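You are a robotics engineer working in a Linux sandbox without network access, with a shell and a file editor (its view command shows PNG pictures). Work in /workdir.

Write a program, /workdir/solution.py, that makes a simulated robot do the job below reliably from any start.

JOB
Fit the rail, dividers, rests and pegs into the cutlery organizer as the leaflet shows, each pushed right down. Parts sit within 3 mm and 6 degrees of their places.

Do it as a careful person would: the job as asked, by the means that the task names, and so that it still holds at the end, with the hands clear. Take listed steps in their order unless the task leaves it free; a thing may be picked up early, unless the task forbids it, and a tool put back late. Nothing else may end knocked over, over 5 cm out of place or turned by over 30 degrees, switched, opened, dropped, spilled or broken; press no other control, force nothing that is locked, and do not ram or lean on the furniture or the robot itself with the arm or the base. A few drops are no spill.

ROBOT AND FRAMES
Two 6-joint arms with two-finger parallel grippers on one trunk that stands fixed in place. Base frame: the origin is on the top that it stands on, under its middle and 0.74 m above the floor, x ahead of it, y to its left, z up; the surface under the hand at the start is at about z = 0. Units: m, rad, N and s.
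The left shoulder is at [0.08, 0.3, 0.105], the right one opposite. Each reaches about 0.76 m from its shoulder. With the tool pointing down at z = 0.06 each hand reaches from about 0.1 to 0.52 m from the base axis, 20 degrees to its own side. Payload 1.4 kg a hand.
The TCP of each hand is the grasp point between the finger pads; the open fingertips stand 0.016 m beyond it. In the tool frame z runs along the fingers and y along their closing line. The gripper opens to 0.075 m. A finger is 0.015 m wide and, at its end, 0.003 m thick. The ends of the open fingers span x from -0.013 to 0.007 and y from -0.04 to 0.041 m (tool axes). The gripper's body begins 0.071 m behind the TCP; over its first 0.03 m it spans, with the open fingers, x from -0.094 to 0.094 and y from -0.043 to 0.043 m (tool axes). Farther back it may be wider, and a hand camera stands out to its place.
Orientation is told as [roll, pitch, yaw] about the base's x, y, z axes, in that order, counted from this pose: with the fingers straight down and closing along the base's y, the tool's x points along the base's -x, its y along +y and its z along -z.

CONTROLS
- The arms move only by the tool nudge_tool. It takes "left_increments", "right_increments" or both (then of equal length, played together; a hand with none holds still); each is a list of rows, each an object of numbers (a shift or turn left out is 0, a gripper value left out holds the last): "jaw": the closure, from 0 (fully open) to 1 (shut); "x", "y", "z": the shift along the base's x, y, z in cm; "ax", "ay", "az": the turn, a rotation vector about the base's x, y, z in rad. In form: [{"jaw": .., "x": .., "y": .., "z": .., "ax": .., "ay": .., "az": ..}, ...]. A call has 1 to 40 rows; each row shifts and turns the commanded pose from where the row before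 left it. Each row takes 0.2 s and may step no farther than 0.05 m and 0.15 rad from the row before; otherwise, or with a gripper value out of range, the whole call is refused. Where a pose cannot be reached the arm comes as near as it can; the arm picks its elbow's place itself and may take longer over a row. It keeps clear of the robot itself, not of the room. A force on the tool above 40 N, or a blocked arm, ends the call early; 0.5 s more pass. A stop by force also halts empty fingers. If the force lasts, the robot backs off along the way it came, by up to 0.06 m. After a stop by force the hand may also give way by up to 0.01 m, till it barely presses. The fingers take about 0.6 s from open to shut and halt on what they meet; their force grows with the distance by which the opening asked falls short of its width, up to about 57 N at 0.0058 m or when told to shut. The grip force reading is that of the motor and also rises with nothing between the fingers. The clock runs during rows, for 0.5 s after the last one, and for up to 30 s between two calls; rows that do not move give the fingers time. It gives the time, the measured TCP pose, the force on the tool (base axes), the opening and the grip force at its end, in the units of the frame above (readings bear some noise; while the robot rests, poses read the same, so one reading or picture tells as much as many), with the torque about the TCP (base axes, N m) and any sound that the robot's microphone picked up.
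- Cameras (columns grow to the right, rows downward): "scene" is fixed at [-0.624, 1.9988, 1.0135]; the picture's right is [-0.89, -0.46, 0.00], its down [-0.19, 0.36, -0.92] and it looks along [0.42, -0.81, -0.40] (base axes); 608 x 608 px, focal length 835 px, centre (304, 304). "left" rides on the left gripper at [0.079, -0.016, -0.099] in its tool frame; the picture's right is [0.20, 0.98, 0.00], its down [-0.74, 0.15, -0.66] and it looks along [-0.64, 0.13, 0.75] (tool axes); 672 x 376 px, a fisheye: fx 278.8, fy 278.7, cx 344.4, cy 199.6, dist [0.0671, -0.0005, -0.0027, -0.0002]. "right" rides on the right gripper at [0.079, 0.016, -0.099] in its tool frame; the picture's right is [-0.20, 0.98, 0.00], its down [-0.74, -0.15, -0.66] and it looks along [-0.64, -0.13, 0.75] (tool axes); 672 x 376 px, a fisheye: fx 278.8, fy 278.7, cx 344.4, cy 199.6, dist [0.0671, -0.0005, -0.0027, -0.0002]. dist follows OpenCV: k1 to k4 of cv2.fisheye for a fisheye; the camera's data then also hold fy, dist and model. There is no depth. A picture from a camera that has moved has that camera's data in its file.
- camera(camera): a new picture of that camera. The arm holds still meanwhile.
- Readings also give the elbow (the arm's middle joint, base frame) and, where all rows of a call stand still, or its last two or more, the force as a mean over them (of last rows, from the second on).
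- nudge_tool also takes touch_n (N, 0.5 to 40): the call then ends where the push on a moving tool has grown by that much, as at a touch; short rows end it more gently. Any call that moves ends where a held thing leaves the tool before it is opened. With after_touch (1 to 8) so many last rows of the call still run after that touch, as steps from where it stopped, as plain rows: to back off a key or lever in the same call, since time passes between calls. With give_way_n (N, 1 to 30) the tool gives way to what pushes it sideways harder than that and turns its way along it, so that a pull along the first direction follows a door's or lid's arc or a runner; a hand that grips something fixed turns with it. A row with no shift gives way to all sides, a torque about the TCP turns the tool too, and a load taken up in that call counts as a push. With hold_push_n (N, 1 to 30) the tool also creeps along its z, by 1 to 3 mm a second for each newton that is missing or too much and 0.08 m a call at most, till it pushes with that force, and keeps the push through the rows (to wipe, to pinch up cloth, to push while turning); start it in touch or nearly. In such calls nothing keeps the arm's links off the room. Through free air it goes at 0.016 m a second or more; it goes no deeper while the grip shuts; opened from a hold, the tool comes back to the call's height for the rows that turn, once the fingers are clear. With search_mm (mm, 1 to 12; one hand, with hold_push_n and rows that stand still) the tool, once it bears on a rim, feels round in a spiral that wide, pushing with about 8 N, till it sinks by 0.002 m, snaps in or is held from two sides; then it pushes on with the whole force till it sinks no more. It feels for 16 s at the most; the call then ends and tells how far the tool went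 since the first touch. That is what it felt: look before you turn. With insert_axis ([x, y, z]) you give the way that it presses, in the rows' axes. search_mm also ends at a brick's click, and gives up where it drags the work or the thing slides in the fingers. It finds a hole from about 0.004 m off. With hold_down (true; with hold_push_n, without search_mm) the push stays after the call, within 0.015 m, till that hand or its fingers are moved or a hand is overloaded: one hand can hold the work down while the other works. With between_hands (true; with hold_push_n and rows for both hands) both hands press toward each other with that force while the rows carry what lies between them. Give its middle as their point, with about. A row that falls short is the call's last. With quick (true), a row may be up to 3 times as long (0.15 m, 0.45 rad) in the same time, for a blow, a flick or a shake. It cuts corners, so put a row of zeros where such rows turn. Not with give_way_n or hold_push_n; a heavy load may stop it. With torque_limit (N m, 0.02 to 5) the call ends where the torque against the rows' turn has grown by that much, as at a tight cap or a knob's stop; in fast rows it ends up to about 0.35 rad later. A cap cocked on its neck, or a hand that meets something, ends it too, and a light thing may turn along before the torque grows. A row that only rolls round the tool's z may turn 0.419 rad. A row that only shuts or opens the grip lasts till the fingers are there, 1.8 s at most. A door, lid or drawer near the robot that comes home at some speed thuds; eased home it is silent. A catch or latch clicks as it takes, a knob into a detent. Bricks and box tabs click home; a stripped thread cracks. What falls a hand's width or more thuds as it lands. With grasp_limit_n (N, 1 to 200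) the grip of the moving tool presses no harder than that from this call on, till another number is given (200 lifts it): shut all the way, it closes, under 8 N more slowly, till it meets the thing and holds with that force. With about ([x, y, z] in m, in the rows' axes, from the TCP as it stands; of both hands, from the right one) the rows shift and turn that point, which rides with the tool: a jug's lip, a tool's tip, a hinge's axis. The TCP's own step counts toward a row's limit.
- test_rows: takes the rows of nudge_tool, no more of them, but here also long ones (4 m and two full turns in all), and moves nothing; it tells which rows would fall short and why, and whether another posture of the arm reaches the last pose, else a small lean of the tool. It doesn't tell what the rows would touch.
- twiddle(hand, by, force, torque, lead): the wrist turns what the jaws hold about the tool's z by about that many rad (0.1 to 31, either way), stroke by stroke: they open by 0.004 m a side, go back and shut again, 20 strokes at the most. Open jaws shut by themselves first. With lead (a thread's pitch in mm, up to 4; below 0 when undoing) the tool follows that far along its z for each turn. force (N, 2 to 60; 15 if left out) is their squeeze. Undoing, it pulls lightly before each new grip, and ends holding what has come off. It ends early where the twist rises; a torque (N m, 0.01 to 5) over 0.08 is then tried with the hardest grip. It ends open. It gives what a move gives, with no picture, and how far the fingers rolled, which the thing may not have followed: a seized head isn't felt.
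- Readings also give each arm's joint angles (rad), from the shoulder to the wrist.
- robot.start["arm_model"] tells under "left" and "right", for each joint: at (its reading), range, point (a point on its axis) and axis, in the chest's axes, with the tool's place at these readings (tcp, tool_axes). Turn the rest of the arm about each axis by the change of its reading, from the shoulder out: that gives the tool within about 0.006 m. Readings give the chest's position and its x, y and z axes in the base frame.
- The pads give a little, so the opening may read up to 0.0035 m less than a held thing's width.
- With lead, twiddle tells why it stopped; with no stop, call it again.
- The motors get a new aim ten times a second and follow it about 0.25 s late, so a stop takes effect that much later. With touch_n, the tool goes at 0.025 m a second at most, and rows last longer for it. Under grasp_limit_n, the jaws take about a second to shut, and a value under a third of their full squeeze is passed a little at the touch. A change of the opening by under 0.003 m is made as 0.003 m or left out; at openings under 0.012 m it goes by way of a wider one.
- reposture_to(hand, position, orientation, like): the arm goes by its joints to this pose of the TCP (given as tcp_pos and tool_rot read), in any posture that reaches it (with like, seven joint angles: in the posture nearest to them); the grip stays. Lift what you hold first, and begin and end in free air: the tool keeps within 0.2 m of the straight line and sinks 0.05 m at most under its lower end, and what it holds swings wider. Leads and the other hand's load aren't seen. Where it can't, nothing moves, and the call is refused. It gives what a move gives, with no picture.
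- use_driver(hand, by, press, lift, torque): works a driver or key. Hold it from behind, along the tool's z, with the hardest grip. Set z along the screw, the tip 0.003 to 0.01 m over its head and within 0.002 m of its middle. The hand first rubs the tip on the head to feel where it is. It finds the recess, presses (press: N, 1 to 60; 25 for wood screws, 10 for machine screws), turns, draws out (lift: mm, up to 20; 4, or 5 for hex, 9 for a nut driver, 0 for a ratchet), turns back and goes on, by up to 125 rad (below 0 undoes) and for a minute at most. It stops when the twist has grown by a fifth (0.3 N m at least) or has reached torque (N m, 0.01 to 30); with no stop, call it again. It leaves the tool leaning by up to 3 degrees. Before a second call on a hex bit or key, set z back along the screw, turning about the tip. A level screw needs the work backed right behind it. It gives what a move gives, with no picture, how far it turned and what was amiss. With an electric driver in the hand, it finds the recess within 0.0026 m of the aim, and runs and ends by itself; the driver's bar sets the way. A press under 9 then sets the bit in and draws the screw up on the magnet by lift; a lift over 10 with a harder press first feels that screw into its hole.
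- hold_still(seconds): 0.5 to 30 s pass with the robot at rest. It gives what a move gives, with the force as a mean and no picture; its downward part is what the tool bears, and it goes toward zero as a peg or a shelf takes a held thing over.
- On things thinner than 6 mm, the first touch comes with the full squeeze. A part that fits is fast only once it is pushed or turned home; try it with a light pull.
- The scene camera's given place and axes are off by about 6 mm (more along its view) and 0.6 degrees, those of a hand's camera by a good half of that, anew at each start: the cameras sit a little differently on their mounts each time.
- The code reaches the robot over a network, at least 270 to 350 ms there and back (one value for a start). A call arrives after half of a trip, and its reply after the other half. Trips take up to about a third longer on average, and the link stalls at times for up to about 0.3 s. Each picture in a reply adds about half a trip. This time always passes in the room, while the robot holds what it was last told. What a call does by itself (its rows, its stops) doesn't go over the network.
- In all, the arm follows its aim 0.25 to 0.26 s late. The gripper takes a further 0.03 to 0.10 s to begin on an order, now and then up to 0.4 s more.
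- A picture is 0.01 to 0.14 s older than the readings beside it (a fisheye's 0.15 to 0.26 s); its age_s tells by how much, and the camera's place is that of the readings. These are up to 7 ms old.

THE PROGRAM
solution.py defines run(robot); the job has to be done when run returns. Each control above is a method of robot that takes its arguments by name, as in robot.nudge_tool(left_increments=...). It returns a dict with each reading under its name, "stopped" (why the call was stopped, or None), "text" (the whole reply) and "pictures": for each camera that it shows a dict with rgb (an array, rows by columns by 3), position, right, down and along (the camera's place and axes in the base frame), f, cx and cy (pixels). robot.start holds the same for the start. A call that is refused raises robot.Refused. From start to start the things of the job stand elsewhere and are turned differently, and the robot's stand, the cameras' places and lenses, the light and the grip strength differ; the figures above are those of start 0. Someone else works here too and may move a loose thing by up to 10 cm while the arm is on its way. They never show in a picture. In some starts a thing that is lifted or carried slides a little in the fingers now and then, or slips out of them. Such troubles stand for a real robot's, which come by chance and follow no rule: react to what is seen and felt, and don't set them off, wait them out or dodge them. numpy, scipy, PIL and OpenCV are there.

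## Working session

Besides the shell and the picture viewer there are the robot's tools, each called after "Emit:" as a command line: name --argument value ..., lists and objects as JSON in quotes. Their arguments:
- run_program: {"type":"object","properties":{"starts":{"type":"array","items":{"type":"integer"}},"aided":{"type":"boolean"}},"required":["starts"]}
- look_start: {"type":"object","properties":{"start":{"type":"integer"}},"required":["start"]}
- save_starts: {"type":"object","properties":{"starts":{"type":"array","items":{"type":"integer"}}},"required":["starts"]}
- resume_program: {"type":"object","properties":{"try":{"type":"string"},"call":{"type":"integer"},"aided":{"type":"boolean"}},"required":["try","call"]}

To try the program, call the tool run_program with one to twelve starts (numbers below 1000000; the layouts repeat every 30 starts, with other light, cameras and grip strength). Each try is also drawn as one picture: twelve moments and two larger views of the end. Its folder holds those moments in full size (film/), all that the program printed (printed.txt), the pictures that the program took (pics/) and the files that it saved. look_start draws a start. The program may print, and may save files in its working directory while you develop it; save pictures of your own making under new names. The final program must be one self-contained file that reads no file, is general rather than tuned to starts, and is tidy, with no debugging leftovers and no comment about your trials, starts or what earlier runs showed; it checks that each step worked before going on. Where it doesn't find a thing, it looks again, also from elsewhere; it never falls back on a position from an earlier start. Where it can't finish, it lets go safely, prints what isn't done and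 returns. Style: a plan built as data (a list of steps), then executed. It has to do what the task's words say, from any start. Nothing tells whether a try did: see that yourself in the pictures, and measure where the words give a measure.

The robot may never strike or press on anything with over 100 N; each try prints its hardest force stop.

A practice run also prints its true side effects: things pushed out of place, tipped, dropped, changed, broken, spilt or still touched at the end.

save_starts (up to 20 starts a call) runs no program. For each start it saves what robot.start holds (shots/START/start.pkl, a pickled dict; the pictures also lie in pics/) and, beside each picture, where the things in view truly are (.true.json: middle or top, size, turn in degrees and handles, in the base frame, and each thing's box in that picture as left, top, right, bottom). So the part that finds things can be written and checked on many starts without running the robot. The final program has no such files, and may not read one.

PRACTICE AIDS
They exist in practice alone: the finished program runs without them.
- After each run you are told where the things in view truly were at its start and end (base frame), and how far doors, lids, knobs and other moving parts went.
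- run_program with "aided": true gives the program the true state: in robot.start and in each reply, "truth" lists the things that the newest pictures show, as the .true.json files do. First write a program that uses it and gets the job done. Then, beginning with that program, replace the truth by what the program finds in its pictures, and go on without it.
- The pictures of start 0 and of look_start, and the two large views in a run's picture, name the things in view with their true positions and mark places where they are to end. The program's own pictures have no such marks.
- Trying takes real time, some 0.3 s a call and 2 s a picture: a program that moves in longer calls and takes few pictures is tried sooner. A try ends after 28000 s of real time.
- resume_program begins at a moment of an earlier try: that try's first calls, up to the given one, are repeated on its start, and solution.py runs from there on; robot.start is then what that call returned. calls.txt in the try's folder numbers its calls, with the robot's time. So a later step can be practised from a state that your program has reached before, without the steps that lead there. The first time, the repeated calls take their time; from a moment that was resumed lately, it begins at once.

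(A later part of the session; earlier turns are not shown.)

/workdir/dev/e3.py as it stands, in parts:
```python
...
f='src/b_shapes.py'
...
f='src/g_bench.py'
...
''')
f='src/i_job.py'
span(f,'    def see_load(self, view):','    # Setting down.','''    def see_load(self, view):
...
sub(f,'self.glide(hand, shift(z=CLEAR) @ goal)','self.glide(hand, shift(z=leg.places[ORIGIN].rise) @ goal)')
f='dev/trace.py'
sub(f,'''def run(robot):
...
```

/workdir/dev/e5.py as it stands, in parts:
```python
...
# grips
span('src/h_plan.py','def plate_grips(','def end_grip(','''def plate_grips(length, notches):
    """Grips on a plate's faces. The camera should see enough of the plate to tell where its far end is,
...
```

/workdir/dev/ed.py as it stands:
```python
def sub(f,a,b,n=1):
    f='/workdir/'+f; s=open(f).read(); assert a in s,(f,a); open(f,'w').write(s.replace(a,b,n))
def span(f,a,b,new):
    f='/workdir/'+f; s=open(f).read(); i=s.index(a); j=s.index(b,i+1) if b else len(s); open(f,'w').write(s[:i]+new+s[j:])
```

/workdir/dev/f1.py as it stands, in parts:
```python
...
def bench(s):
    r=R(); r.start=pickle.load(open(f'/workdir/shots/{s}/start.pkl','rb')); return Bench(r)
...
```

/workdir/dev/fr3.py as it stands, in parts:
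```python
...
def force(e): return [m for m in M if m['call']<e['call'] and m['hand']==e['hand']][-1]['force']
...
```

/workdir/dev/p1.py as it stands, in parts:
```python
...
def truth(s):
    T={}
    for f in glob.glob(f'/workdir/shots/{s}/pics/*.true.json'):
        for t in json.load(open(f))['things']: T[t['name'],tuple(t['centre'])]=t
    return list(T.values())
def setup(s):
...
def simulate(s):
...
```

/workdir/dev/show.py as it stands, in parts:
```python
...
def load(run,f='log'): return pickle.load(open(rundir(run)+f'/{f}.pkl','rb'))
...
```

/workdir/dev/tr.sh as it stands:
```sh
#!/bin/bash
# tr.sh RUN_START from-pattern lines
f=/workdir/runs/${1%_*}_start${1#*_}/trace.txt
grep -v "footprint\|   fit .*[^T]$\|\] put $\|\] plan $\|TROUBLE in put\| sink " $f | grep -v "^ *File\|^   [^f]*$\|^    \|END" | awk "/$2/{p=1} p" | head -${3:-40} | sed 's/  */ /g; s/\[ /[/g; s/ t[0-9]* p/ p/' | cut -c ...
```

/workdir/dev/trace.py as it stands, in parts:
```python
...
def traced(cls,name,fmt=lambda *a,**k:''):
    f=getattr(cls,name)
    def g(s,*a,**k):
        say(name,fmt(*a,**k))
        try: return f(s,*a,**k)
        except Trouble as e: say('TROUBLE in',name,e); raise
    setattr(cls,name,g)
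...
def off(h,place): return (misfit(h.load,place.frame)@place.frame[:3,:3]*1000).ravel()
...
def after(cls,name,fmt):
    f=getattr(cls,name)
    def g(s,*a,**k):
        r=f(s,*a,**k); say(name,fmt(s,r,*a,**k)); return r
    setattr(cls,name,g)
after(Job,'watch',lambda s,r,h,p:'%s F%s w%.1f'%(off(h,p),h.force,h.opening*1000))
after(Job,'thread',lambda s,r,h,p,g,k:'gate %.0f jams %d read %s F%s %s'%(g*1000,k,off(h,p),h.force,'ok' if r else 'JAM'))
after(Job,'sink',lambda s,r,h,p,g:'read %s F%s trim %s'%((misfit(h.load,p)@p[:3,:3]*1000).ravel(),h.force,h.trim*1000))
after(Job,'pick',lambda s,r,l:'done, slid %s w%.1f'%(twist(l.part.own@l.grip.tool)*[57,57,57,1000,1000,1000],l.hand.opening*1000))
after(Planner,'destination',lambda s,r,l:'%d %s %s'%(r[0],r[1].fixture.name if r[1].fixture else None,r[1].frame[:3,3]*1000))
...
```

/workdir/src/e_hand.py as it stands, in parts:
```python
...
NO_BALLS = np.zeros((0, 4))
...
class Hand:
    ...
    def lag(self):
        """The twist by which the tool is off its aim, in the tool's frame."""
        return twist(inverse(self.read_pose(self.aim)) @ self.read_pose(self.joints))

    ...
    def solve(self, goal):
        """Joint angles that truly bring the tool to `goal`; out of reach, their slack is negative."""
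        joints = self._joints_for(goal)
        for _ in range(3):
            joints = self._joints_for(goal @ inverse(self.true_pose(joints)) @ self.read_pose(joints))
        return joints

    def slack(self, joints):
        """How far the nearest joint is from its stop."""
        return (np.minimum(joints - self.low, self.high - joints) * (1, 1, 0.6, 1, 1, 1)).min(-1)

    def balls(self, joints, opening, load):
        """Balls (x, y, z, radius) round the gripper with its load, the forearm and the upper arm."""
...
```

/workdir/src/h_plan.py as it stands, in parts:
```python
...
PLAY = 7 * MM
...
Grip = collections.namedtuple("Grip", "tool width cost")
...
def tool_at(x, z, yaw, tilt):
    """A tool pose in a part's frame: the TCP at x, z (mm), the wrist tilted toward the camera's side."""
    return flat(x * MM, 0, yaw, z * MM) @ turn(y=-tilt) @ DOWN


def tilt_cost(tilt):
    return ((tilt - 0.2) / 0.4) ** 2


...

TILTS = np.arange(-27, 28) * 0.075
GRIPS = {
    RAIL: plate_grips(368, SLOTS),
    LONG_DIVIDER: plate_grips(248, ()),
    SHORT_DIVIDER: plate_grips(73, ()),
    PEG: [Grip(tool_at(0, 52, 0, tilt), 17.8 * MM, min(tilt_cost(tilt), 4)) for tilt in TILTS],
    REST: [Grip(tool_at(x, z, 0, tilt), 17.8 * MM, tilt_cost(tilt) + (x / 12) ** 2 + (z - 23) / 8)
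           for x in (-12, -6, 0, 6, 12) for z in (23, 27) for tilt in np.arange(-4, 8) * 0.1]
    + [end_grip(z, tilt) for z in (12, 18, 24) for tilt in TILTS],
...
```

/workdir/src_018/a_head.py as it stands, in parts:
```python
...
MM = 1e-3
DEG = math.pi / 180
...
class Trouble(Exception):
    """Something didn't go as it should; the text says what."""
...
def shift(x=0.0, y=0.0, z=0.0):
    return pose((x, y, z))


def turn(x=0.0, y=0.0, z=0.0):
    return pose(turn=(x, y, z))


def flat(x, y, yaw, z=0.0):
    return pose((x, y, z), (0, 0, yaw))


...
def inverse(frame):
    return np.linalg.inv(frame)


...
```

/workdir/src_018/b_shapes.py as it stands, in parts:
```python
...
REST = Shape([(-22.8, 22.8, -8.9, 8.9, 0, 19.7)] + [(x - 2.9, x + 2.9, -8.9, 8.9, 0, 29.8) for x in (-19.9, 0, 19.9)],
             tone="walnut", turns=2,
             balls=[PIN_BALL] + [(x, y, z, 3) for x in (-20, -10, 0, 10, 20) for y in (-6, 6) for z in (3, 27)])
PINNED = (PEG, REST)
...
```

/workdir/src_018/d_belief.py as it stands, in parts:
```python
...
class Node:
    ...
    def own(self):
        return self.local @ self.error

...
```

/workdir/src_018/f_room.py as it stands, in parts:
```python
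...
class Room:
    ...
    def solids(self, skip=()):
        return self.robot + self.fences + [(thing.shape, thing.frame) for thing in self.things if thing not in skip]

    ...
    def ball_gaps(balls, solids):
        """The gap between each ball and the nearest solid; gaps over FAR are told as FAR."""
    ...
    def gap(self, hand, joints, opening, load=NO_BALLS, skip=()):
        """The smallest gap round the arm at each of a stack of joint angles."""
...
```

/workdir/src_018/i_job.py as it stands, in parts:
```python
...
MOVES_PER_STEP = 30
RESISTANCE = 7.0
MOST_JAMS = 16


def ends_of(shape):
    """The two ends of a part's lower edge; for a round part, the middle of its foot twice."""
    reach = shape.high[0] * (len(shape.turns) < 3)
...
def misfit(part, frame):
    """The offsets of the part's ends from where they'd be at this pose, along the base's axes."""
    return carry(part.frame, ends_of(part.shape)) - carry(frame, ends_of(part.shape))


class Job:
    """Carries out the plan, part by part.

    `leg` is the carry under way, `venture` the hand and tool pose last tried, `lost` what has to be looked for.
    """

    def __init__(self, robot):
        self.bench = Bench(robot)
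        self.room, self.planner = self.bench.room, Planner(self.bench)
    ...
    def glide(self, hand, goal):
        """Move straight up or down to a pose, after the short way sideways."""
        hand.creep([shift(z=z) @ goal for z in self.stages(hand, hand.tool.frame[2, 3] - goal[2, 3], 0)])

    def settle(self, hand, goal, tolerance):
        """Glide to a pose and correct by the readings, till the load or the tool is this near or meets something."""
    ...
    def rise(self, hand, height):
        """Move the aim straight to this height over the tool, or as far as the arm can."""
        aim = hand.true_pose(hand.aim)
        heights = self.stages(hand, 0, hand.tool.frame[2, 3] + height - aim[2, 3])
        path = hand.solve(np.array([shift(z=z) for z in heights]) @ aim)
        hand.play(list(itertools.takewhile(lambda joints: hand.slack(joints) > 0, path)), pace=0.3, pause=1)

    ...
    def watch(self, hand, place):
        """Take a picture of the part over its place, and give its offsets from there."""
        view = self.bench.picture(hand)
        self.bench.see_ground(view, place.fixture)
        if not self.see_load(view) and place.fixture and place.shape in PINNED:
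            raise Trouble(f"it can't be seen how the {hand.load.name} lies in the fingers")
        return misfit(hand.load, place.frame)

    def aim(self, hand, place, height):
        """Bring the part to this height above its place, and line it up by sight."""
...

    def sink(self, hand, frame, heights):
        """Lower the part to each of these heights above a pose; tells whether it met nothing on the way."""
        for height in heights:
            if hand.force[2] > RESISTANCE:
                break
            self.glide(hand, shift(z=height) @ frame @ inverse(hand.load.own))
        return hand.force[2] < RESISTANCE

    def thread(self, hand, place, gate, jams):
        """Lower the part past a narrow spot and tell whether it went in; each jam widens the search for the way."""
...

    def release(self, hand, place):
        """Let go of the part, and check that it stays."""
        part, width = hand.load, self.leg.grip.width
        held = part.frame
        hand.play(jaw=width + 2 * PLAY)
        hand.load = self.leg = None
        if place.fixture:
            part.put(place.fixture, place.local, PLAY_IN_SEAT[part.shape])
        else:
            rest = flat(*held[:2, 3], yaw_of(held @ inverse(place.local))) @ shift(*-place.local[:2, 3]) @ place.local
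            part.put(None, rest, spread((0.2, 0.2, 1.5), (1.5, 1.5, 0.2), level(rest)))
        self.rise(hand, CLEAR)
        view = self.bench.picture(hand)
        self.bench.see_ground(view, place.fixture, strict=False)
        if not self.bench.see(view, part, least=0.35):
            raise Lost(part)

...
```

```bash
cd /workdir/dev; cat > e6.py <<'EOF'
from ed import *
sub('src/h_plan.py','''TILTS = np.arange''','''def pin_grip(yaw, tilt):
    """A grip on a lying rest from the pin's end to the top, good only to move it to a better spot."""
    return Grip(shift(z=9.9 * MM) @ turn(x=90 * DEG) @ tool_at(0, 10.5, yaw, tilt), 39.8 * MM, 4 + tilt_cost(tilt))


TILTS = np.arange''')
sub('src/h_plan.py','''for tilt in TILTS],
}''','''for tilt in TILTS]
    + [pin_grip(yaw, tilt) for yaw in (0, math.pi) for tilt in (-0.2, 0, 0.2, 0.4)],
}''')
sub('src/i_job.py','''RESISTANCE = 7.0
MOST_JAMS = 16
''','''RESISTANCE = 7.0
TIPPING = 0.011  # the wrist gives this far when one end of a plate meets something
MOST_JAMS = 16
HOVER = 5 * MM
SAG = 2 * MM
''')
sub('src/i_job.py','''class Job:''','''class Search:
    """Guesses at how far sight is off at a narrow spot: lengthwise, sideways and in sway. Each jam rules some out."""

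    def __init__(self, shape, random):
        self.pinned, self.lever = shape in PINNED, shape.high[0]
        self.errors = random.normal(0, (1.1, 1.0, 0 if self.pinned else 0.7), (1500, 3)) * MM
        self.weights, self.offset = np.ones(len(self.errors)), np.zeros(3)

    def chances(self, offset):
        """The chance of each of the two ends to pass at this offset, by each guess."""
        x, y, sway = ((self.errors + offset) / MM).T
        return 1 / (1 + ((x / 1.1) ** 2 + (np.array([y - sway, y + sway]) / (1.1 if self.pinned else 0.8)) ** 2) ** 2)

    def jammed(self, offsets, ends):
        """Take in that one of these ends didn't pass at these offsets, and choose the next try."""
        offset = np.array([*offsets[:, :2].mean(0), 0 if self.pinned else (offsets[1, 1] - offsets[0, 1]) / 2])
        self.weights *= 1 - 0.9 * self.chances(offset)[ends].min(0)
        self.offset = max(-self.errors[:300], key=lambda trial: self.chances(trial).min(0) @ self.weights)

    @property
    def frame(self):
        return flat(*self.offset[:2], self.offset[2] / self.lever)


class Job:''')
span('src/i_job.py','    def sink(','    def release(','''    def thread(self, hand, place, search, gate, bottom):
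        """Lower the part from over a gate to this height, step by step; tells whether it met nothing on the way."""
        part, pinned = hand.load, place.shape in PINNED
        self.aim(hand, place, gate + HOVER)
        goal = place.frame @ search.frame @ inverse(part.own)
        self.settle(hand, shift(z=gate + HOVER) @ goal, 0.7 * MM)
        level_lag = hand.lag()[1]
        offsets = misfit(part, place.frame) @ place.frame[:3, :3]
        for height in np.append(np.arange(gate + 2 * MM, bottom + 1 * MM, -3 * MM), bottom):
            if hand.force[2] > RESISTANCE:
                break
            self.glide(hand, shift(z=height) @ goal)
            tipped = 0 if pinned or height < 8 * MM else (hand.lag()[1] - level_lag) * part.own[1, 1]
            if abs(tipped) > TIPPING or hand.force[2] > RESISTANCE:
                return offsets, [int(tipped < 0)] if abs(tipped) > TIPPING else [0, 1]
            offsets = misfit(part, place.frame) @ place.frame[:3, :3]
        return (offsets, [0, 1]) if hand.force[2] > RESISTANCE else None

    def insert(self, hand, place):
        """Thread the part through the place's gates and push it home."""
        gates = place.gates or [4 * MM]
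        searches = {gate: Search(place.shape, self.bench.random) for gate in gates}
        gate, jams = gates[0], 0
        while jams < MOST_JAMS:
            lower = [other for other in gates if other < gate]
            jam = self.thread(hand, place, searches[gate], gate, lower[0] + HOVER if lower else -14 * MM)
            if lower and not jam:
                gate = lower[0]
                continue
            if not place.gates:
                return self.rise(hand, 1 * MM)
            heights = self.watch(hand, place)[:, 2]
            if heights.max() + SAG < (5.5 if place.shape in PINNED else 8) * MM:
                return self.rise(hand, 1 * MM)
            gate, jams = min(gates, key=lambda other: abs(other - heights.max() - SAG)), jams + 1
            if jam:
                searches[gate].jammed(*jam)
            gate = gate if jams % 5 else gates[0]
            self.rise(hand, gate + HOVER - heights.min())
        raise Trouble(f"the {hand.load.name} won't go in")

''')
sub('src/i_job.py','''    def thread(self, hand, place, search, gate, bottom):
        """Lower the part from over a gate to this height, step by step; tells whether it met nothing on the way."""''','''    def thread(self, hand, place, search, gate, bottom):
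        """Lower the part step by step from over a gate; if it meets something, gives its offsets and the ends that did."""''')
span('dev/trace.py',"after(Job,'thread'","after(Job,'pick'","""after(Job,'thread',lambda s,r,h,p,se,g,b:'gate %.0f try %s read %s F%s lag %.0f %s'%(g*1000,se.offset*1000,off(h,p),h.force,h.lag()[1]*1000,'met %s %s'%(r[0].ravel()*1000,r[1]) if r else 'free'))
traced(Search,'jammed',lambda o,e:'JAM')
""")
EOF
python3 e6.py; python3 -c "
from p1 import *
simulate(11)"; cd ..; dev/mk.sh dev/trace.py
```

```text
11 8l+27 9l+58 10l+58 9l+58 9l 21rl 10l FAIL FAIL 7l 7l 6l 7r 7l 7r n2
1879 solution.py
```

```bash
cd /workdir/dev; python3 -c "
from p1 import *
job,T=setup(11); b=job.bench
p=[t for t in b.things if t.shape is REST and t.frame[2,2]<0.5][0]
print(p.frame)
for h in b.hands:
  for g in GRIPS[REST][-8:]:
    for tn in REST.turns:
      tool=p.frame@tn@g.tool
      if tool[2,2]<-0.4 and abs(tool[2,1])<0.2:
        j=h.solve(np.array([tool,shift(z=0.04)@tool])); 
        B=h.balls(j[0],g.width+2*PLAY,NO_BALLS)[0]; G=job.room.ball_gaps(B,job.room.solids([p]))
        if h.slack(j).min()>-0.1: print(h.name,'%.2f'%math.acos(-tool[2,2]),h.slack(j),job.room.gap(h,j[0],g.width+2*PLAY,skip=[p]),B[G.argmin()])
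" | head -50; grep -h "END rest" ../runs/018_start2/trace.txt ../runs/018_start12/trace.txt ../runs/018_start5/trace.txt; python3 -c "
from p1 import *
for s in (2,12,5): print([(t['centre'],t['yaw'],t['tilt']) for t in truth(s) if 'rest' in t['name'] and t['tilt']>45])
from show import load
for s in (2,12,5):
    L=load('018_%d'%s); e=L[30]; print([(f[:3,2],f[:3,0]) for n,f in e['things'] if n=='rest' and f[2,2]<0.5])
"
```

```text
[[-0.122  0.    -0.993  0.107]
 [-0.993 -0.     0.122 -0.019]
 [ 0.     1.     0.     0.009]
 [ 0.     0.     0.     1.   ]]
left 0.20 [0.319 0.178] -0.0030433326140575662 [ 0.051 -0.05   0.063  0.004]
left 0.00 [0.557 0.41 ] -0.002342818905008475 [ 0.051 -0.007  0.066  0.003]
left 0.20 [0.652 0.642] -0.0028905305793856585 [0.05  0.003 0.07  0.003]
left 0.40 [0.525 0.59 ] -0.0019478546088105035 [0.051 0.015 0.071 0.004]
right 0.20 [0.385 0.241] -0.00439354333105886 [0.142 0.062 0.058 0.004]
right 0.00 [0.605 0.451] -0.0028861235121443664 [ 0.049 -0.017  0.066  0.003]
right 0.20 [0.56  0.626] -0.003158482447296321 [ 0.047 -0.027  0.07   0.003]
right 0.40 [0.439 0.508] -0.003158482447296321 [ 0.045 -0.037  0.066  0.003]
[664 t1786 p198] END rest [ 201.4 -418.2   25. ] yaw 90.9 tilt 0.0
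[664 t1786 p198] END rest [ 192.7 -286.2    8.9] yaw -168.6 tilt 90.0
[664 t1786 p198] END rest [  71.6 -333.9   24.9] yaw 173.6 tilt 0.0
[532 t1407 p154] END rest [159.1 483.   76. ] yaw 179.4 tilt 131.5
[532 t1407 p154] END rest [202.3   3.5   8.9] yaw 159.9 tilt 90.0
[532 t1407 p154] END rest [ 279.3 -264.1   24.9] yaw 159.8 tilt 0.0
[919 t2332 p250] END rest [341.7 -32.1  29.2] yaw -92.3 tilt 0.6
[919 t2332 p250] END rest [  26.3 -464.8   24.8] yaw 151.0 tilt 0.0
[919 t2332 p250] END rest [ 125.4 -430.9    8.9] yaw -93.5 tilt 90.0
[([0.193, -0.295, 0.009], -169.0, 90)]
[([0.196, -0.004, 0.009], -20.0, 90)]
[([0.14, -0.436, 0.009], 87.0, 90)]
[(array([-0.205,  0.979, -0.   ]), array([-0.979, -0.205, -0.   ]))]
[(array([0.341, 0.94 , 0.   ]), array([-0.94 ,  0.341,  0.   ]))]
[(array([-0.998,  0.058,  0.   ]), array([-0.058, -0.998,  0.   ]))]
```

Emit:
run_program --starts '[11,3]' --aided true

```text
start 11: the program ran to its end; ended at 1146 s after 426 calls; force stops 0; side effects: none; picture: runs/020_start11/film.png
truly, at the start (base frame, m): cutlery organizer middle [0.275, 0.243, 0.03], turned -91.0 degrees; cross rail middle [0.31, 0.63, 0.028], turned 0.0 degrees; long divider middle [0.255, 0.59, 0.028], turned 0.0 degrees; long divider middle [0.255, 0.55, 0.028], turned 0.0 degrees; long divider middle [0.255, 0.51, 0.028], turned 0.0 degrees; short divider middle [0.343, -0.035, 0.028], turned 0.0 degrees; short divider middle [0.343, -0.105, 0.028], turned 0.0 degrees; dish peg middle [0.21, -0.015, 0.043], turned -90.0 degrees; dish peg middle [0.21, -0.07, 0.043], turned -90.0 degrees; dish peg middle [0.21, -0.125, 0.043], turned -90.0 degrees; dish peg middle [0.265, -0.015, 0.043], turned -90.0 degrees; dish peg middle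 [0.265, -0.07, 0.043], turned -90.0 degrees; dish peg middle [0.265, -0.125, 0.043], turned -90.0 degrees; cutlery rest middle [-0.033, 0.113, 0.02], turned 119.0 degrees; cutlery rest middle [0.097, -0.018, 0.009], turned -97.0 degrees; leaflet middle [0.55, 0.29, 0.133], turned -89.0 degrees
truly, at the end (base frame, m): cutlery organizer middle [0.275, 0.243, 0.03], turned -91.0 degrees; cross rail middle [0.338, 0.241, 0.037], turned -91.0 degrees; long divider middle [0.275, 0.248, 0.037], turned -1.0 degrees; long divider middle [0.277, 0.307, 0.037], turned -1.0 degrees; long divider middle [0.278, 0.365, 0.037], turned -1.0 degrees; short divider middle [0.362, 0.184, 0.037], turned -1.0 degrees; short divider middle [0.361, 0.123, 0.037], turned -1.0 degrees; dish peg middle [0.21, -0.015, 0.043], turned -90.0 degrees; dish peg middle [0.21, -0.07, 0.043], turned -90.0 degrees; dish peg middle [0.21, -0.125, 0.043], turned -90.0 degrees; dish peg middle [0.265, -0.07, 0.043], turned -90.0 degrees; dish peg middle [0.265, -0.125, 0.043], turned -90.0 degrees; cutlery rest middle [0.288, 0.394, 0.025], turned -92.0 degrees; cutlery rest middle [0.097, -0.018, 0.009], turned -97.0 degrees; cutlery rest middle [0.287, 0.335, 0.025], turned -92.0 degrees; leaflet middle [0.55, 0.29, 0.133], turned -89.0 degrees
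JUDGE BAD rest 3(57,1,0) peg 1(196,0,0) peg 2(153,0,0) peg 3(236,0,0) n7 [1.6 1. ]
CRASH RuntimeError('development limit')
cpu 80 pictures 101 troubles 9 jams 1

start 3: the program ran to its end; ended at 1861 s after 784 calls; force stops 0; side effects: none; picture: runs/020_start3/film.png
truly, at the start (base frame, m): cutlery organizer middle [0.304, -0.179, 0.03], turned -87.0 degrees; cross rail middle [0.36, 0.18, 0.028], turned 0.0 degrees; long divider middle [0.305, 0.14, 0.028], turned 0.0 degrees; long divider middle [0.305, 0.1, 0.028], turned 0.0 degrees; long divider middle [0.305, 0.06, 0.028], turned 0.0 degrees; short divider middle [0.393, -0.485, 0.028], turned 0.0 degrees; short divider middle [0.393, -0.555, 0.028], turned 0.0 degrees; dish peg middle [0.26, -0.465, 0.043], turned -90.0 degrees; dish peg middle [0.26, -0.52, 0.043], turned -90.0 degrees; dish peg middle [0.26, -0.575, 0.043], turned -90.0 degrees; dish peg middle [0.315, -0.465, 0.043], turned -90.0 degrees; dish peg middle [0.315, -0.52, 0.043], turned -90.0 degrees; dish peg middle [0.315, -0.575, 0.043], turned -90.0 degrees; cutlery rest middle [0.135, -0.419, 0.02], turned -154.0 degrees; cutlery rest middle [0.106, -0.615, 0.02], turned -155.0 degrees; cutlery rest middle [0.196, -0.674, 0.02], turned 17.0 degrees
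truly, at the end (base frame, m): cutlery organizer middle [0.304, -0.179, 0.03], turned -87.0 degrees; cross rail middle [0.367, -0.175, 0.037], turned -87.0 degrees; long divider middle [0.305, -0.173, 0.037], turned 3.0 degrees; long divider middle [0.301, -0.114, 0.037], turned 3.0 degrees; long divider middle [0.298, -0.057, 0.037], turned 3.0 degrees; short divider middle [0.396, -0.229, 0.037], turned 4.0 degrees; short divider middle [0.398, -0.291, 0.037], turned 3.0 degrees; dish peg middle [0.346, -0.287, 0.043], turned 4.0 degrees; dish peg middle [0.305, -0.334, 0.043], turned -57.0 degrees; dish peg middle [0.297, -0.202, 0.043], turned -84.0 degrees; dish peg middle [0.344, -0.243, 0.043], turned -57.0 degrees; dish peg middle [0.254, -0.204, 0.043], turned 94.0 degrees; dish peg middle [0.261, -0.336, 0.043], turned -131.0 degrees; cutlery rest middle [0.313, -0.144, 0.025], turned -86.0 degrees; cutlery rest middle [0.306, -0.026, 0.025], turned 93.0 degrees; cutlery rest middle [0.309, -0.086, 0.025], turned 93.0 degrees
JUDGE OK [2.2 1. ]
cpu 66 pictures 194 troubles 3 jams 24
```

```bash
cd /workdir; dev/tr.sh 020_11 "= rest 3" 30; echo; grep -E "=====|thread|TROUBLE|JAM" runs/020_start3/trace.txt | grep -v "in put" | sed 's/  */ /g; s/\[ /[/g; s/ t[0-9]* p/ p/' | cut -c1-170 | head -120
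```

```text
[425 p100] fit =========== rest 3
[425 p100] TROUBLE in plan no grip brings a rest to its place
[425 p100] back_off 
[425 p100] TROUBLE in plan no grip brings a rest to its place
[425 p100] back_off 
[425 p100] TROUBLE in plan no grip brings a rest to its place
[425 p100] back_off 
[425 p100] TROUBLE in plan no grip brings a rest to its place
[425 p100] back_off 
[425 p100] TROUBLE in plan no grip brings a rest to its place
[425 p100] back_off 
[425 p100] TROUBLE in plan no grip brings a rest to its place
[425 p100] back_off 
[425 p100] TROUBLE in plan no grip brings a rest to its place
[425 p100] back_off 
[425 p100] TROUBLE in plan no grip brings a rest to its place
[425 p100] back_off 
[425 p100] TROUBLE in plan no grip brings a rest to its place
[425 p100] Traceback (most recent call last):
RuntimeError: development limit


[39 p18] fit =========== cross rail
[50 p22] TROUBLE in insert the left arm is at the end of its reach
[79 p24] thread gate 44 try [0. 0. 0.] read [1.6 -1.2 -4.9 1.5 -2.6 1.1] F[0.5 1.4 11.8] lag -16 met [1. -1.2 -3.8 0.9 -2. 0.1] [0, 1]
[84 p26] fit =========== long divider 1
[112 p31] thread gate 44 try [0. 0. 0.] read [-0.6 -0.2 26.9 -0.6 -0.9 27.6] F[0.3 -0.7 -0.8] lag -3 free
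[125 p32] thread gate 22 try [0. 0. 0.] read [-0.7 0.7 -1.1 -0.7 2.1 0.1] F[1. -0.8 15.9] lag -5 met [0.1 0.3 -0.4 0.1 1.4 0.6] [0, 1]
[130 p34] fit =========== long divider 2
[153 p39] thread gate 44 try [0. 0. 0.] read [-0.8 -0.4 26.4 -0.8 -1.2 26.1] F[-1.1 -0.6 -0.9] lag 1 free
[166 p40] thread gate 22 try [0. 0. 0.] read [0.4 -0.4 -2. 0.4 -0.2 -0.5] F[-3.6 -1.8 14.4] lag -6 met [0. 0. -0.7 0. 0.8 0.2] [0, 1]
[171 p42] fit =========== long divider 3
[193 p47] thread gate 44 try [0. 0. 0.] read [0. 0.4 27.6 0. 1.6 26.9] F[-0.9 -0.9 -1.8] lag 3 free
[205 p48] thread gate 22 try [0. 0. 0.] read [1.4 0.2 -1.4 1.4 1.8 0.7] F[-0.6 1.1 8.1] lag -9 met [-0. -0.4 0.3 -0. -0.3 -0. ] [0, 1]
[210 p50] fit =========== short divider 1
[232 p55] thread gate 44 try [0. 0. 0.] read [-0.5 -0.3 27.5 -0.5 -0.2 27.6] F[-1.7 -0.2 -0.9] lag -2 free
[245 p56] thread gate 22 try [0. 0. 0.] read [-0.4 0.2 -1.3 -0.4 0.3 -0.9] F[2.3 1. 12. ] lag -6 met [-1. -0.1 -1.3 -1. -0.1 -1.2] [0, 1]
[250 p58] fit =========== short divider 2
[273 p63] thread gate 44 try [0. 0. 0.] read [-0.2 -0.4 27. -0.2 -0.2 27. ] F[-0.7 -0.5 -0.2] lag 0 free
[286 p64] thread gate 22 try [0. 0. 0.] read [-0.8 -0.3 -2.6 -0.8 -0.3 -2.7] F[-3.1 -0.4 8. ] lag 2 met [-0.5 -0.4 -1.5 -0.5 -0.4 -1.5] [0, 1]
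[291 p66] fit =========== rest 1
[316 p71] thread gate 44 try [0. 0. 0.] read [1. -1. 14.6 1. -1.1 14.8] F[1.2 1.6 0.2] lag 5 free
[328 p72] thread gate 10 try [0. 0. 0.] read [-0.2 0.8 -1.6 -0.2 0.5 -1.5] F[0.9 0.6 11.7] lag 2 met [-0.6 0.3 -0.9 -0.6 0.2 -0.8] [0, 1]
[333 p74] fit =========== rest 2
[356 p79] thread gate 44 try [0. 0. 0.] read [-0.8 -0.3 14.5 -0.8 -0.2 14.5] F[-1.2 -0.5 -0.6] lag 1 free
[365 p80] thread gate 10 try [0. 0. 0.] read [0.2 0. -1.9 0.2 -0.1 -1.6] F[-0.2 -1. 12.7] lag -5 met [-0.5 -0.2 -1.3 -0.5 -0.4 -1.2] [0, 1]
[370 p82] fit =========== rest 3
[395 p87] thread gate 44 try [0. 0. 0.] read [-0.3 0.9 16.4 -0.3 0.6 16.6] F[-0.8 -0.4 2.4] lag -3 free
[399 p88] thread gate 10 try [0. 0. 0.] read [0.5 0.7 15.5 0.5 0.5 15.9] F[-1.4 -1.1 14.8] lag -8 met [0.5 1.2 16.2 0.5 1. 16.4] [0, 1]
[400 p89] jammed JAM
[403 p90] thread gate 10 try [-0.2 -0.5 -0. ] read [0.3 -0.3 16.8 0.3 -0.5 17. ] F[-1.6 -1.8 7.3] lag -4 met [0.3 -0.3 16.8 0.3 -0.5 17. ] [0, 1]
[404 p91] jammed JAM
[407 p92] thread gate 10 try [-0.9 -0.2 -0. ] read [0.9 -0.6 17. 0.9 -0.8 17.5] F[0.9 -0.5 9.1] lag -11 met [0.9 -0.6 17. 0.9 -0.8 17.5] [0, 1]
[408 p93] jammed JAM
[411 p94] thread gate 10 try [-1.1 -0.1 -0. ] read [-0.8 -0.6 15.8 -0.8 -1. 16.2] F[0.6 0.9 10. ] lag -9 met [-0.8 -0.6 15.8 -0.8 -1. 16.2] [0, 1]
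[412 p95] jammed JAM
[415 p96] thread gate 10 try [-1.1 0.8 -0. ] read [2. -0.2 16.5 2. -0.1 17.2] F[0.9 -1.1 8.4] lag -15 met [2. -0.2 16.5 2. -0.1 17.2] [0, 1]
[416 p97] jammed JAM
[434 p100] thread gate 44 try [0. 0. 0.] read [-0.1 0.4 14.1 -0.1 0.2 14.2] F[-0.4 0.7 -0.1] lag -2 free
[440 p101] thread gate 10 try [-1.1 0.8 -0. ] read [-1.1 2.3 8.6 -1.1 2.2 8.7] F[0.8 -0.3 10.2] lag -2 met [-1.6 1.4 9.3 -1.6 1.4 9.4] [0, 1]
[441 p102] jammed JAM
[452 p104] thread gate 10 try [-1.1 0.2 -0. ] read [-1.2 0.4 -0.6 -1.2 0.1 -0.4] F[-1.7 0.6 10.1] lag -5 met [-1. -0.1 0.8 -1. -0.1 0.9] [0, 1]
[457 p106] fit =========== peg 1
[478 p111] thread gate 10 try [0. 0. 0.] read [-0.5 0.1 -1.3 -0.5 0.1 -1.3] F[-2.7 0.2 14.1] lag -3 met [-0.4 -0.1 -0.4 -0.4 -0.1 -0.4] [0, 1]
[483 p113] fit =========== peg 2
[506 p118] thread gate 10 try [0. 0. 0.] read [0.4 0.5 -0.9 0.4 0.5 -0.9] F[0. -0.2 7.8] lag 1 met [-1. 0.4 -0.4 -1. 0.4 -0.4] [0, 1]
[507 p119] jammed JAM
[514 p120] thread gate 10 try [0.5 -0.2 -0. ] read [0.1 -0.1 9.3 0.1 -0.1 9.3] F[0.6 -0.7 10.9] lag -5 met [0.7 -0.3 10. 0.7 -0.3 10. ] [0, 1]
[515 p121] jammed JAM
[524 p122] thread gate 10 try [0.3 0.7 -0. ] read [0.2 0.6 0.6 0.2 0.6 0.6] F[1.1 0.2 9.9] lag -5 met [0.1 0.6 0.8 0.1 0.6 0.8] [0, 1]
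[529 p124] fit =========== peg 3
[545 p129] thread gate 10 try [0. 0. 0.] read [1.2 -0.5 9. 1.2 -0.5 9. ] F[-0.5 -0.2 16. ] lag -1 met [0.5 0.2 9.8 0.5 0.2 9.8] [0, 1]
[546 p130] jammed JAM
[554 p131] thread gate 10 try [-0.8 -0.3 -0. ] read [-0. -0.6 9.7 -0. -0.6 9.7] F[1.4 0.9 12.7] lag 1 met [-0.5 -1.3 10.4 -0.5 -1.3 10.4] [0, 1]
[555 p132] jammed JAM
[569 p134] thread gate 10 try [-0.8 0.4 -0. ] read [-0.7 2.4 -0.1 -0.7 2.4 -0.1] F[-3. -0.5 13.6] lag 5 met [-0.4 1.3 0.9 -0.4 1.3 0.9] [0, 1]
[570 p135] jammed JAM
[580 p136] thread gate 10 try [-1.4 0.1 -0. ] read [-0.2 1.2 7.8 -0.2 1.2 7.8] F[-1.1 0.4 16.2] lag -1 met [-0.6 1.3 8.3 -0.6 1.3 8.3] [0, 1]
[581 p137] jammed JAM
[588 p138] thread gate 10 try [1.1 -0.6 -0. ] read [0.1 -0.2 10.3 0.1 -0.2 10.3] F[-3.3 -1. 10.4] lag 2 met [0.5 0.1 10.8 0.5 0.1 10.8] [0, 1]
[589 p139] jammed JAM
[598 p140] thread gate 10 try [-1.5 -0.2 -0. ] read [0.3 1.5 8.4 0.3 1.5 8.4] F[0.1 -0.5 8.1] lag 7 met [-0.1 1.4 8.9 -0.1 1.4 8.9] [0, 1]
[599 p141] jammed JAM
[607 p142] thread gate 10 try [-1.7 -0.2 -0. ] read [-1.5 0.4 13.2 -1.5 0.4 13.2] F[-2.3 -0.1 11.7] lag 1 met [-1.5 -0.8 14. -1.5 -0.8 14. ] [0, 1]
[608 p143] jammed JAM
[615 p145] thread gate 10 try [1.4 -0.9 -0. ] read [0.9 0.4 11.4 0.9 0.4 11.4] F[-2.7 0. 9.8] lag 3 met [1.1 -0.5 11.8 1.1 -0.5 11.8] [0, 1]
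[616 p146] jammed JAM
[622 p147] thread gate 10 try [-2. 0.2 -0. ] read [-2.9 1.4 12. -2.9 1.4 12. ] F[-0.3 -0.2 10.7] lag 0 met [-2.8 0.9 12.6 -2.8 0.9 12.6] [0, 1]
[623 p148] jammed JAM
[631 p150] thread gate 10 try [0.8 -1.7 -0. ] read [1.5 -1.9 11.4 1.5 -1.9 11.4] F[0.8 0.7 10.2] lag -4 met [1.1 -0.8 12.1 1.1 -0.8 12.1] [0, 1]
[632 p151] jammed JAM
[638 p152] thread gate 10 try [2. 0.6 -0. ] read [2.7 1. 12. 2.7 1. 12. ] F[0.7 2. 12.1] lag -4 met [2.8 -0.2 12.7 2.8 -0.2 12.7] [0, 1]
[639 p153] jammed JAM
[644 p154] thread gate 10 try [-1.5 -0.2 -0. ] read [-1.6 -0.6 12.1 -1.6 -0.6 12.1] F[0.9 0.7 10.5] lag -4 met [-1.4 0. 12.5 -1.4 0. 12.5] [0, 1]
[645 p155] jammed JAM
[653 p157] thread gate 10 try [0.7 -2. -0. ] read [0.3 -2.6 11.1 0.3 -2.6 11.1] F[-2.2 -0.6 13.8] lag -3 met [0.3 -2.7 11.6 0.3 -2.7 11.6] [0, 1]
[654 p158] jammed JAM
[662 p160] thread gate 10 try [1.3 1.3 -0. ] read [1.8 1.4 10. 1.8 1.4 10. ] F[0.3 -1.5 15.2] lag -3 met [1.4 1.2 10.4 1.4 1.2 10.4] [0, 1]
[663 p161] jammed JAM
[669 p162] thread gate 10 try [-1.7 -1.8 -0. ] read [-2.2 -1.1 10.4 -2.2 -1.1 10.4] F[0.3 -0.4 14.5] lag 0 met [-1.8 -2. 10.8 -1.8 -2. 10.8] [0, 1]
[670 p163] jammed JAM
[678 p165] thread gate 10 try [2.1 -1.6 -0. ] read [2.3 -1.1 9.9 2.3 -1.1 9.9] F[0.6 -0.2 15.4] lag -4 met [3. -1.4 10.6 3. -1.4 10.6] [0, 1]
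[679 p166] jammed JAM
[680 p166] TROUBLE in insert the peg won't go in
[693 p168] thread gate 10 try [0. 0. 0.] read [-0.2 -0.4 -0.4 -0.2 -0.4 -0.4] F[-0.3 0.4 8.8] lag 0 met [0.5 -0.2 0.6 0.5 -0.2 0.6] [0, 1]
[698 p170] fit =========== peg 4
[713 p175] TROUBLE in insert it can't be seen how the peg lies in the fingers
[726 p177] thread gate 10 try [0. 0. 0.] read [-0.3 0.1 -0.4 -0.3 0.1 -0.4] F[-3.1 0. 7.2] lag 1 met [-0.3 0.1 0.3 -0.3 0.1 0.3] [0, 1]
[731 p179] fit =========== peg 5
[752 p184] thread gate 10 try [0. 0. 0.] read [0. 0.2 -0.4 0. 0.2 -0.4] F[-2. -1.8 12.5] lag 1 met [0.1 0.5 0.3 0.1 0.5 0.3] [0, 1]
[757 p186] fit =========== peg 6
[776 p191] thread gate 10 try [0. 0. 0.] read [-0.9 -0.8 -0.9 -0.9 -0.8 -0.9] F[-0.4 -0.6 11.3] lag -3 met [-0. -0.5 0.5 -0. -0.5 0.5] [0, 1]
```

```bash
cd /workdir; f() { awk "/^\[$1 /{p=1} /^\[$2 /{p=0} p" runs/020_start3/trace.txt | grep -v footprint | sed 's/  */ /g; s/\[ /[/g; s/ t[0-9]* p/ p/' | cut -c1-130; }; f 494 516; echo ...; f 556 571; echo ...; f 47 82; cd dev; COLS=2 CROP="(200,100,520,340)" python3 show.py 020_3 2 118 119 134 135
```

```text
...
...
194
```

View /workdir/pics/a.png

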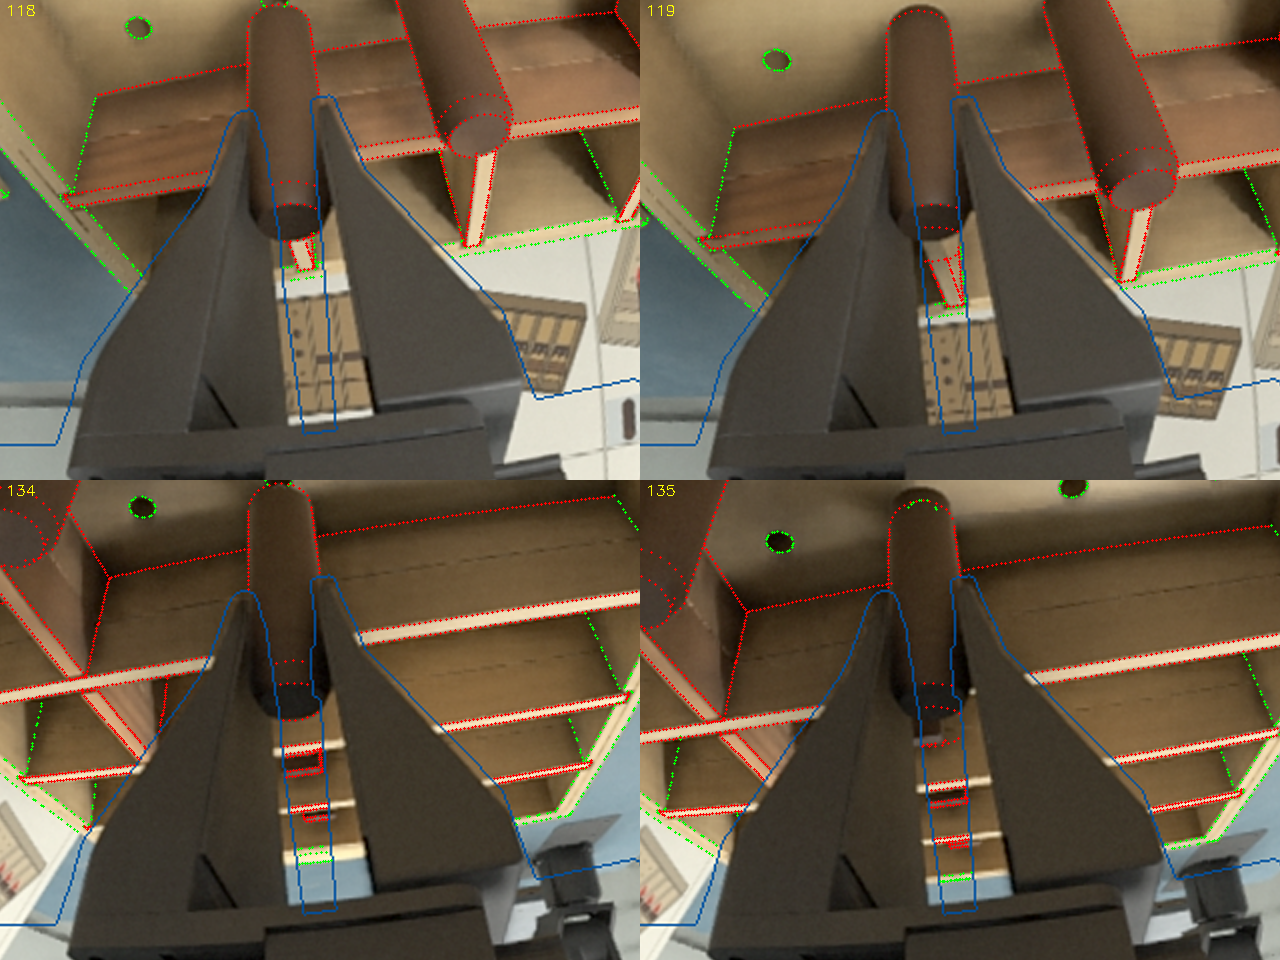

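```bash
cd /workdir; cat > dev/tp.sh <<'EOF'
#!/bin/bash
# tp.sh RUN_START firstpic lastpic
f=/workdir/runs/${1%_*}_start${1#*_}/trace.txt
grep -v footprint $f | awk -v a=$2 -v b=$3 '/^\[/{n=substr($3,2)+0; if(n>=a&&n<=b)print}' | sed 's/  */ /g; s/\[ /[/g; s/ t[0-9]* p/ p/' | cut -c1-${4:-140}
EOF
chmod +x dev/tp.sh; dev/tp.sh 020_3 116 120; echo ...; dev/tp.sh 020_3 134 137; echo ...; dev/tp.sh 020_3 20 25; dev/tp.sh 020_3 173 177
```

```text
[491 p116] fit peg 0.81 n75 c3 [0.2 2.3 0.8 1. -0.1 -0. ] WIDE 
[491 p116] pick done, slid [-0.1 0.4 0.1 0.7 -0.2 -0.1] w16.5
[491 p116] put 
[491 p116] destination 0 organizer [339.5 -293.8 15.4]
[492 p116] insert organizer [339.5 -293.8 15.4]
[493 p117] fit organizer 0.74 n900 c3 [0.3 -2. -0.1 -0.2 0.1 0.1] 
[493 p117] fit peg 0.62 n74 c1 [-0. -0.1 -0.1 0.1 0. 0. ] 
[493 p117] watch [-1.1 0.5 83.2 -1.1 0.5 83.2] F[2.7 -0.8 1.5] w16.5
[496 p118] fit organizer 0.74 n900 c2 [0.3 -0.5 0.1 0.1 0.1 -0.2] 
[496 p118] fit peg 0.71 n74 c11 [-0.4 0.2 0.1 -0. 0. -0. ] 
[496 p118] watch [0.6 -0.9 15.2 0.6 -0.9 15.2] F[-1.4 -0.3 -0.2] w16.5
[506 p118] thread gate 10 try [0. 0. 0.] read [0.4 0.5 -0.9 0.4 0.5 -0.9] F[0. -0.2 7.8] lag 1 met [-1. 0.4 -0.4 -1. 0.4 -0.4] [0, 1]
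[507 p119] fit organizer 0.74 n900 c9 [-1. -0.9 -0.8 -0.1 0. 0.1] 
[507 p119] fit peg 0.72 n68 c1 [-0. 1.7 5.2 1.7 -0. -0. ] WIDE 
[507 p119] watch [-0.6 1.5 5.2 -0.6 1.5 5.2] F[0. -0.2 7.8] w16.5
[507 p119] jammed JAM
[509 p120] fit organizer 0.73 n900 c17 [0.4 0.8 1.2 0.1 0. -0.1] 
[509 p120] fit peg 0.76 n74 c9 [-0. -0.8 -4. -2.2 -0. 0. ] WIDE 
[509 p120] watch [-0.7 0.6 8.8 -0.7 0.6 8.8] F[0.3 0.5 -1.2] w16.5
[514 p120] thread gate 10 try [0.5 -0.2 -0. ] read [0.1 -0.1 9.3 0.1 -0.1 9.3] F[0.6 -0.7 10.9] lag -5 met [0.7 -0.3 10. 0.7 -0.3 10. ] [0, 
...
[559 p134] fit organizer 0.70 n900 c3 [-0.3 -0.2 0. -0. 0. 0.1] 
[559 p134] fit peg 0.70 n71 c2 [0.2 0. 0.1 -0. -0. 0. ] 
[559 p134] watch [-0.1 -0.9 14.8 -0.1 -0.9 14.8] F[-1.4 -0.6 -0.2] w16.5
[569 p134] thread gate 10 try [-0.8 0.4 -0. ] read [-0.7 2.4 -0.1 -0.7 2.4 -0.1] F[-3. -0.5 13.6] lag 5 met [-0.4 1.3 0.9 -0.4 1.3 0.9] [0, 
[570 p135] fit organizer 0.72 n900 c1 [0.8 -0.2 -1.1 -0.1 0. -0.1] 
[570 p135] fit peg 0.63 n64 c5 [0.3 -0.5 7.9 -2.8 -0.8 0. ] WIDE 
[570 p135] watch [-0.5 1. 8.8 -0.5 1. 8.8] F[-3. -0.5 13.6] w16.5
[570 p135] jammed JAM
[572 p136] fit organizer 0.70 n900 c14 [-0.1 0.1 1.1 0.1 0. 0. ] 
[572 p136] fit peg 0.61 n62 c3 [0.1 0.2 -0. 0.1 0. -0. ] 
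[572 p136] watch [-0.4 0.9 12.8 -0.4 0.9 12.8] F[-1.9 0.1 -1. ] w16.5
[580 p136] thread gate 10 try [-1.4 0.1 -0. ] read [-0.2 1.2 7.8 -0.2 1.2 7.8] F[-1.1 0.4 16.2] lag -1 met [-0.6 1.3 8.3 -0.6 1.3 8.3] [0, 1
[581 p137] fit organizer 0.71 n900 c1 [0.1 -0.4 -1.2 -0. -0.2 0.1] 
[581 p137] fit peg 0.63 n60 c4 [0.3 -0.6 1.5 -1.8 -0.5 0. ] WIDE 
[581 p137] watch [-0.3 0.4 10.4 -0.3 0.4 10.4] F[-1.1 0.4 16.2] w16.5
[581 p137] jammed JAM
...
[46 p20] fit rack 0.82 n900 c1 [-0.5 0.3 0.2 0.1 0.1 -0.1] 
[46 p20] fit rail 0.83 n208 c3 [-0.7 -0.3 0.1 0.1 0.3 -0.2] 
[48 p21] fit rail 0.85 n207 c3 [0. 0. 0. 0.1 -0.1 0. ] 
[48 p21] pick done, slid [-0.1 0.3 0.2 0.4 -0.3 -1.3] w5.3
[48 p21] put 
[48 p21] destination 0 organizer [354. -180.8 15.2]
[49 p21] insert organizer [354. -180.8 15.2]
[50 p22] fit organizer 0.87 n900 c5 [2.5 16.8 4.4 -0.1 -0.8 -0.1] 
[50 p22] fit rail 0.79 n206 c2 [-0. -0. 0. 0. -0. 0.] 
[50 p22] watch [-2.8 -18. 74.1 -2.9 -13.8 67. ] F[-3.3 4.3 -2.3] w5.3
[50 p22] TROUBLE in insert the left arm is at the end of its reach
[50 p22] TROUBLE in put the left arm is at the end of its reach
[50 p22] back_off 
[50 p22] put 
[50 p22] destination 0 organizer [359.6 -185.2 15.2]
[51 p22] insert organizer [359.6 -185.2 15.2]
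[52 p23] fit organizer 0.87 n900 c1 [-1.4 3.2 -0. -0. 0. 0.3] WIDE 
[52 p23] fit rail 0.78 n207 c2 [-0.1 -0. -0. -0. -0. 0. ] 
[52 p23] watch [0.3 -3.7 55.9 0.3 -5. 54.3] F[1.6 -1.7 -0.1] w5.3
[55 p24] fit organizer 0.86 n900 c16 [0.7 -1.3 0.7 -0. -0.1 -0.1] 
[55 p24] fit rail 0.80 n206 c2 [-0.1 -0. 0. -0. -0. 0. ] 
[55 p24] watch [-0.8 2. 48.4 -0.8 1.4 47.6] F[3.9 -3.7 -0.9] w5.3
[79 p24] thread gate 44 try [0. 0. 0.] read [1.6 -1.2 -4.9 1.5 -2.6 1.1] F[0.5 1.4 11.8] lag -16 met [1. -1.2 -3.8 0.9 -2. 0.1] [0, 1]
[80 p25] fit organizer 0.83 n900 c4 [0.5 -1.9 -2.4 0. 0.3 -0.1] 
[80 p25] fit rail 0.79 n204 c2 [-1.2 -0.1 0. 0. 1.1 0. ] WIDE 
[80 p25] watch [-0.3 0.4 0.2 -0.3 -0.4 0.7] F[0.5 1.4 11.8] w5.3
[707 p173] fit peg 0.59 n76 c1 [0.1 -0.1 -0.1 -0. 0.1 -0. ] 
[707 p173] pick done, slid [-0.3 0.7 0. -0.2 -0.1 1.1] w16.5
[707 p173] put 
[707 p173] destination 0 organizer [297.5 -339.6 15.5]
[708 p173] insert organizer [297.5 -339.6 15.5]
[709 p174] fit organizer 0.76 n900 c5 [-0.3 -3.2 -0.3 -0.2 0. 0.2] 
[709 p174] fit peg 0.53 n70 c1 [-2.9 0. 4.3 -0. -2.3 -0. ] WIDE 
[709 p174] watch [-3.3 -2.4 88.1 -3.3 -2.4 88.1] F[-2.3 -0.4 -2.3] w16.5
[713 p175] fit organizer 0.77 n900 c3 [0.7 -1.4 -0.7 -0.1 -0.1 0. ] 
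[713 p175] fit peg 0.23 n70 c1 [-0.2 -0. -0.1 0. 0.3 -0. ] REJECT
[713 p175] fit peg 0.34 n73 c4 [12.6 -0.1 -3.1 0. -9.4 0. ] REJECT
[713 p175] TROUBLE in insert it can't be seen how the peg lies in the fingers
[713 p175] TROUBLE in put it can't be seen how the peg lies in the fingers
[713 p175] back_off 
[714 p175] put 
[714 p175] destination 0 organizer [297.1 -339.6 15.5]
[715 p175] insert organizer [297.1 -339.6 15.5]
[716 p176] fit organizer 0.76 n900 c4 [1.1 -2.2 -0.6 -0.1 -0. 0.1] 
[716 p176] fit peg 0.56 n73 c2 [2.1 0.2 -2.9 -0. 1.6 0. ] WIDE 
[716 p176] watch [3. 1.9 80.2 3. 1.9 80.2] F[0.3 0. -1. ] w16.5
[718 p177] fit organizer 0.81 n900 c1 [0.1 -0.8 0.2 0. 0. 0.1] 
[718 p177] fit peg 0.54 n74 c6 [0.1 -0.3 -0.5 0. 0.4 0. ] 
[718 p177] watch [0.2 -1.2 14.3 0.2 -1.2 14.3] F[-0.7 -0.2 -1.1] w16.5
[726 p177] thread gate 10 try [0. 0. 0.] read [-0.3 0.1 -0.4 -0.3 0.1 -0.4] F[-3.1 0. 7.2] lag 1 met [-0.3 0.1 0.3 -0.3 0.1 0.3] [0, 1]
```

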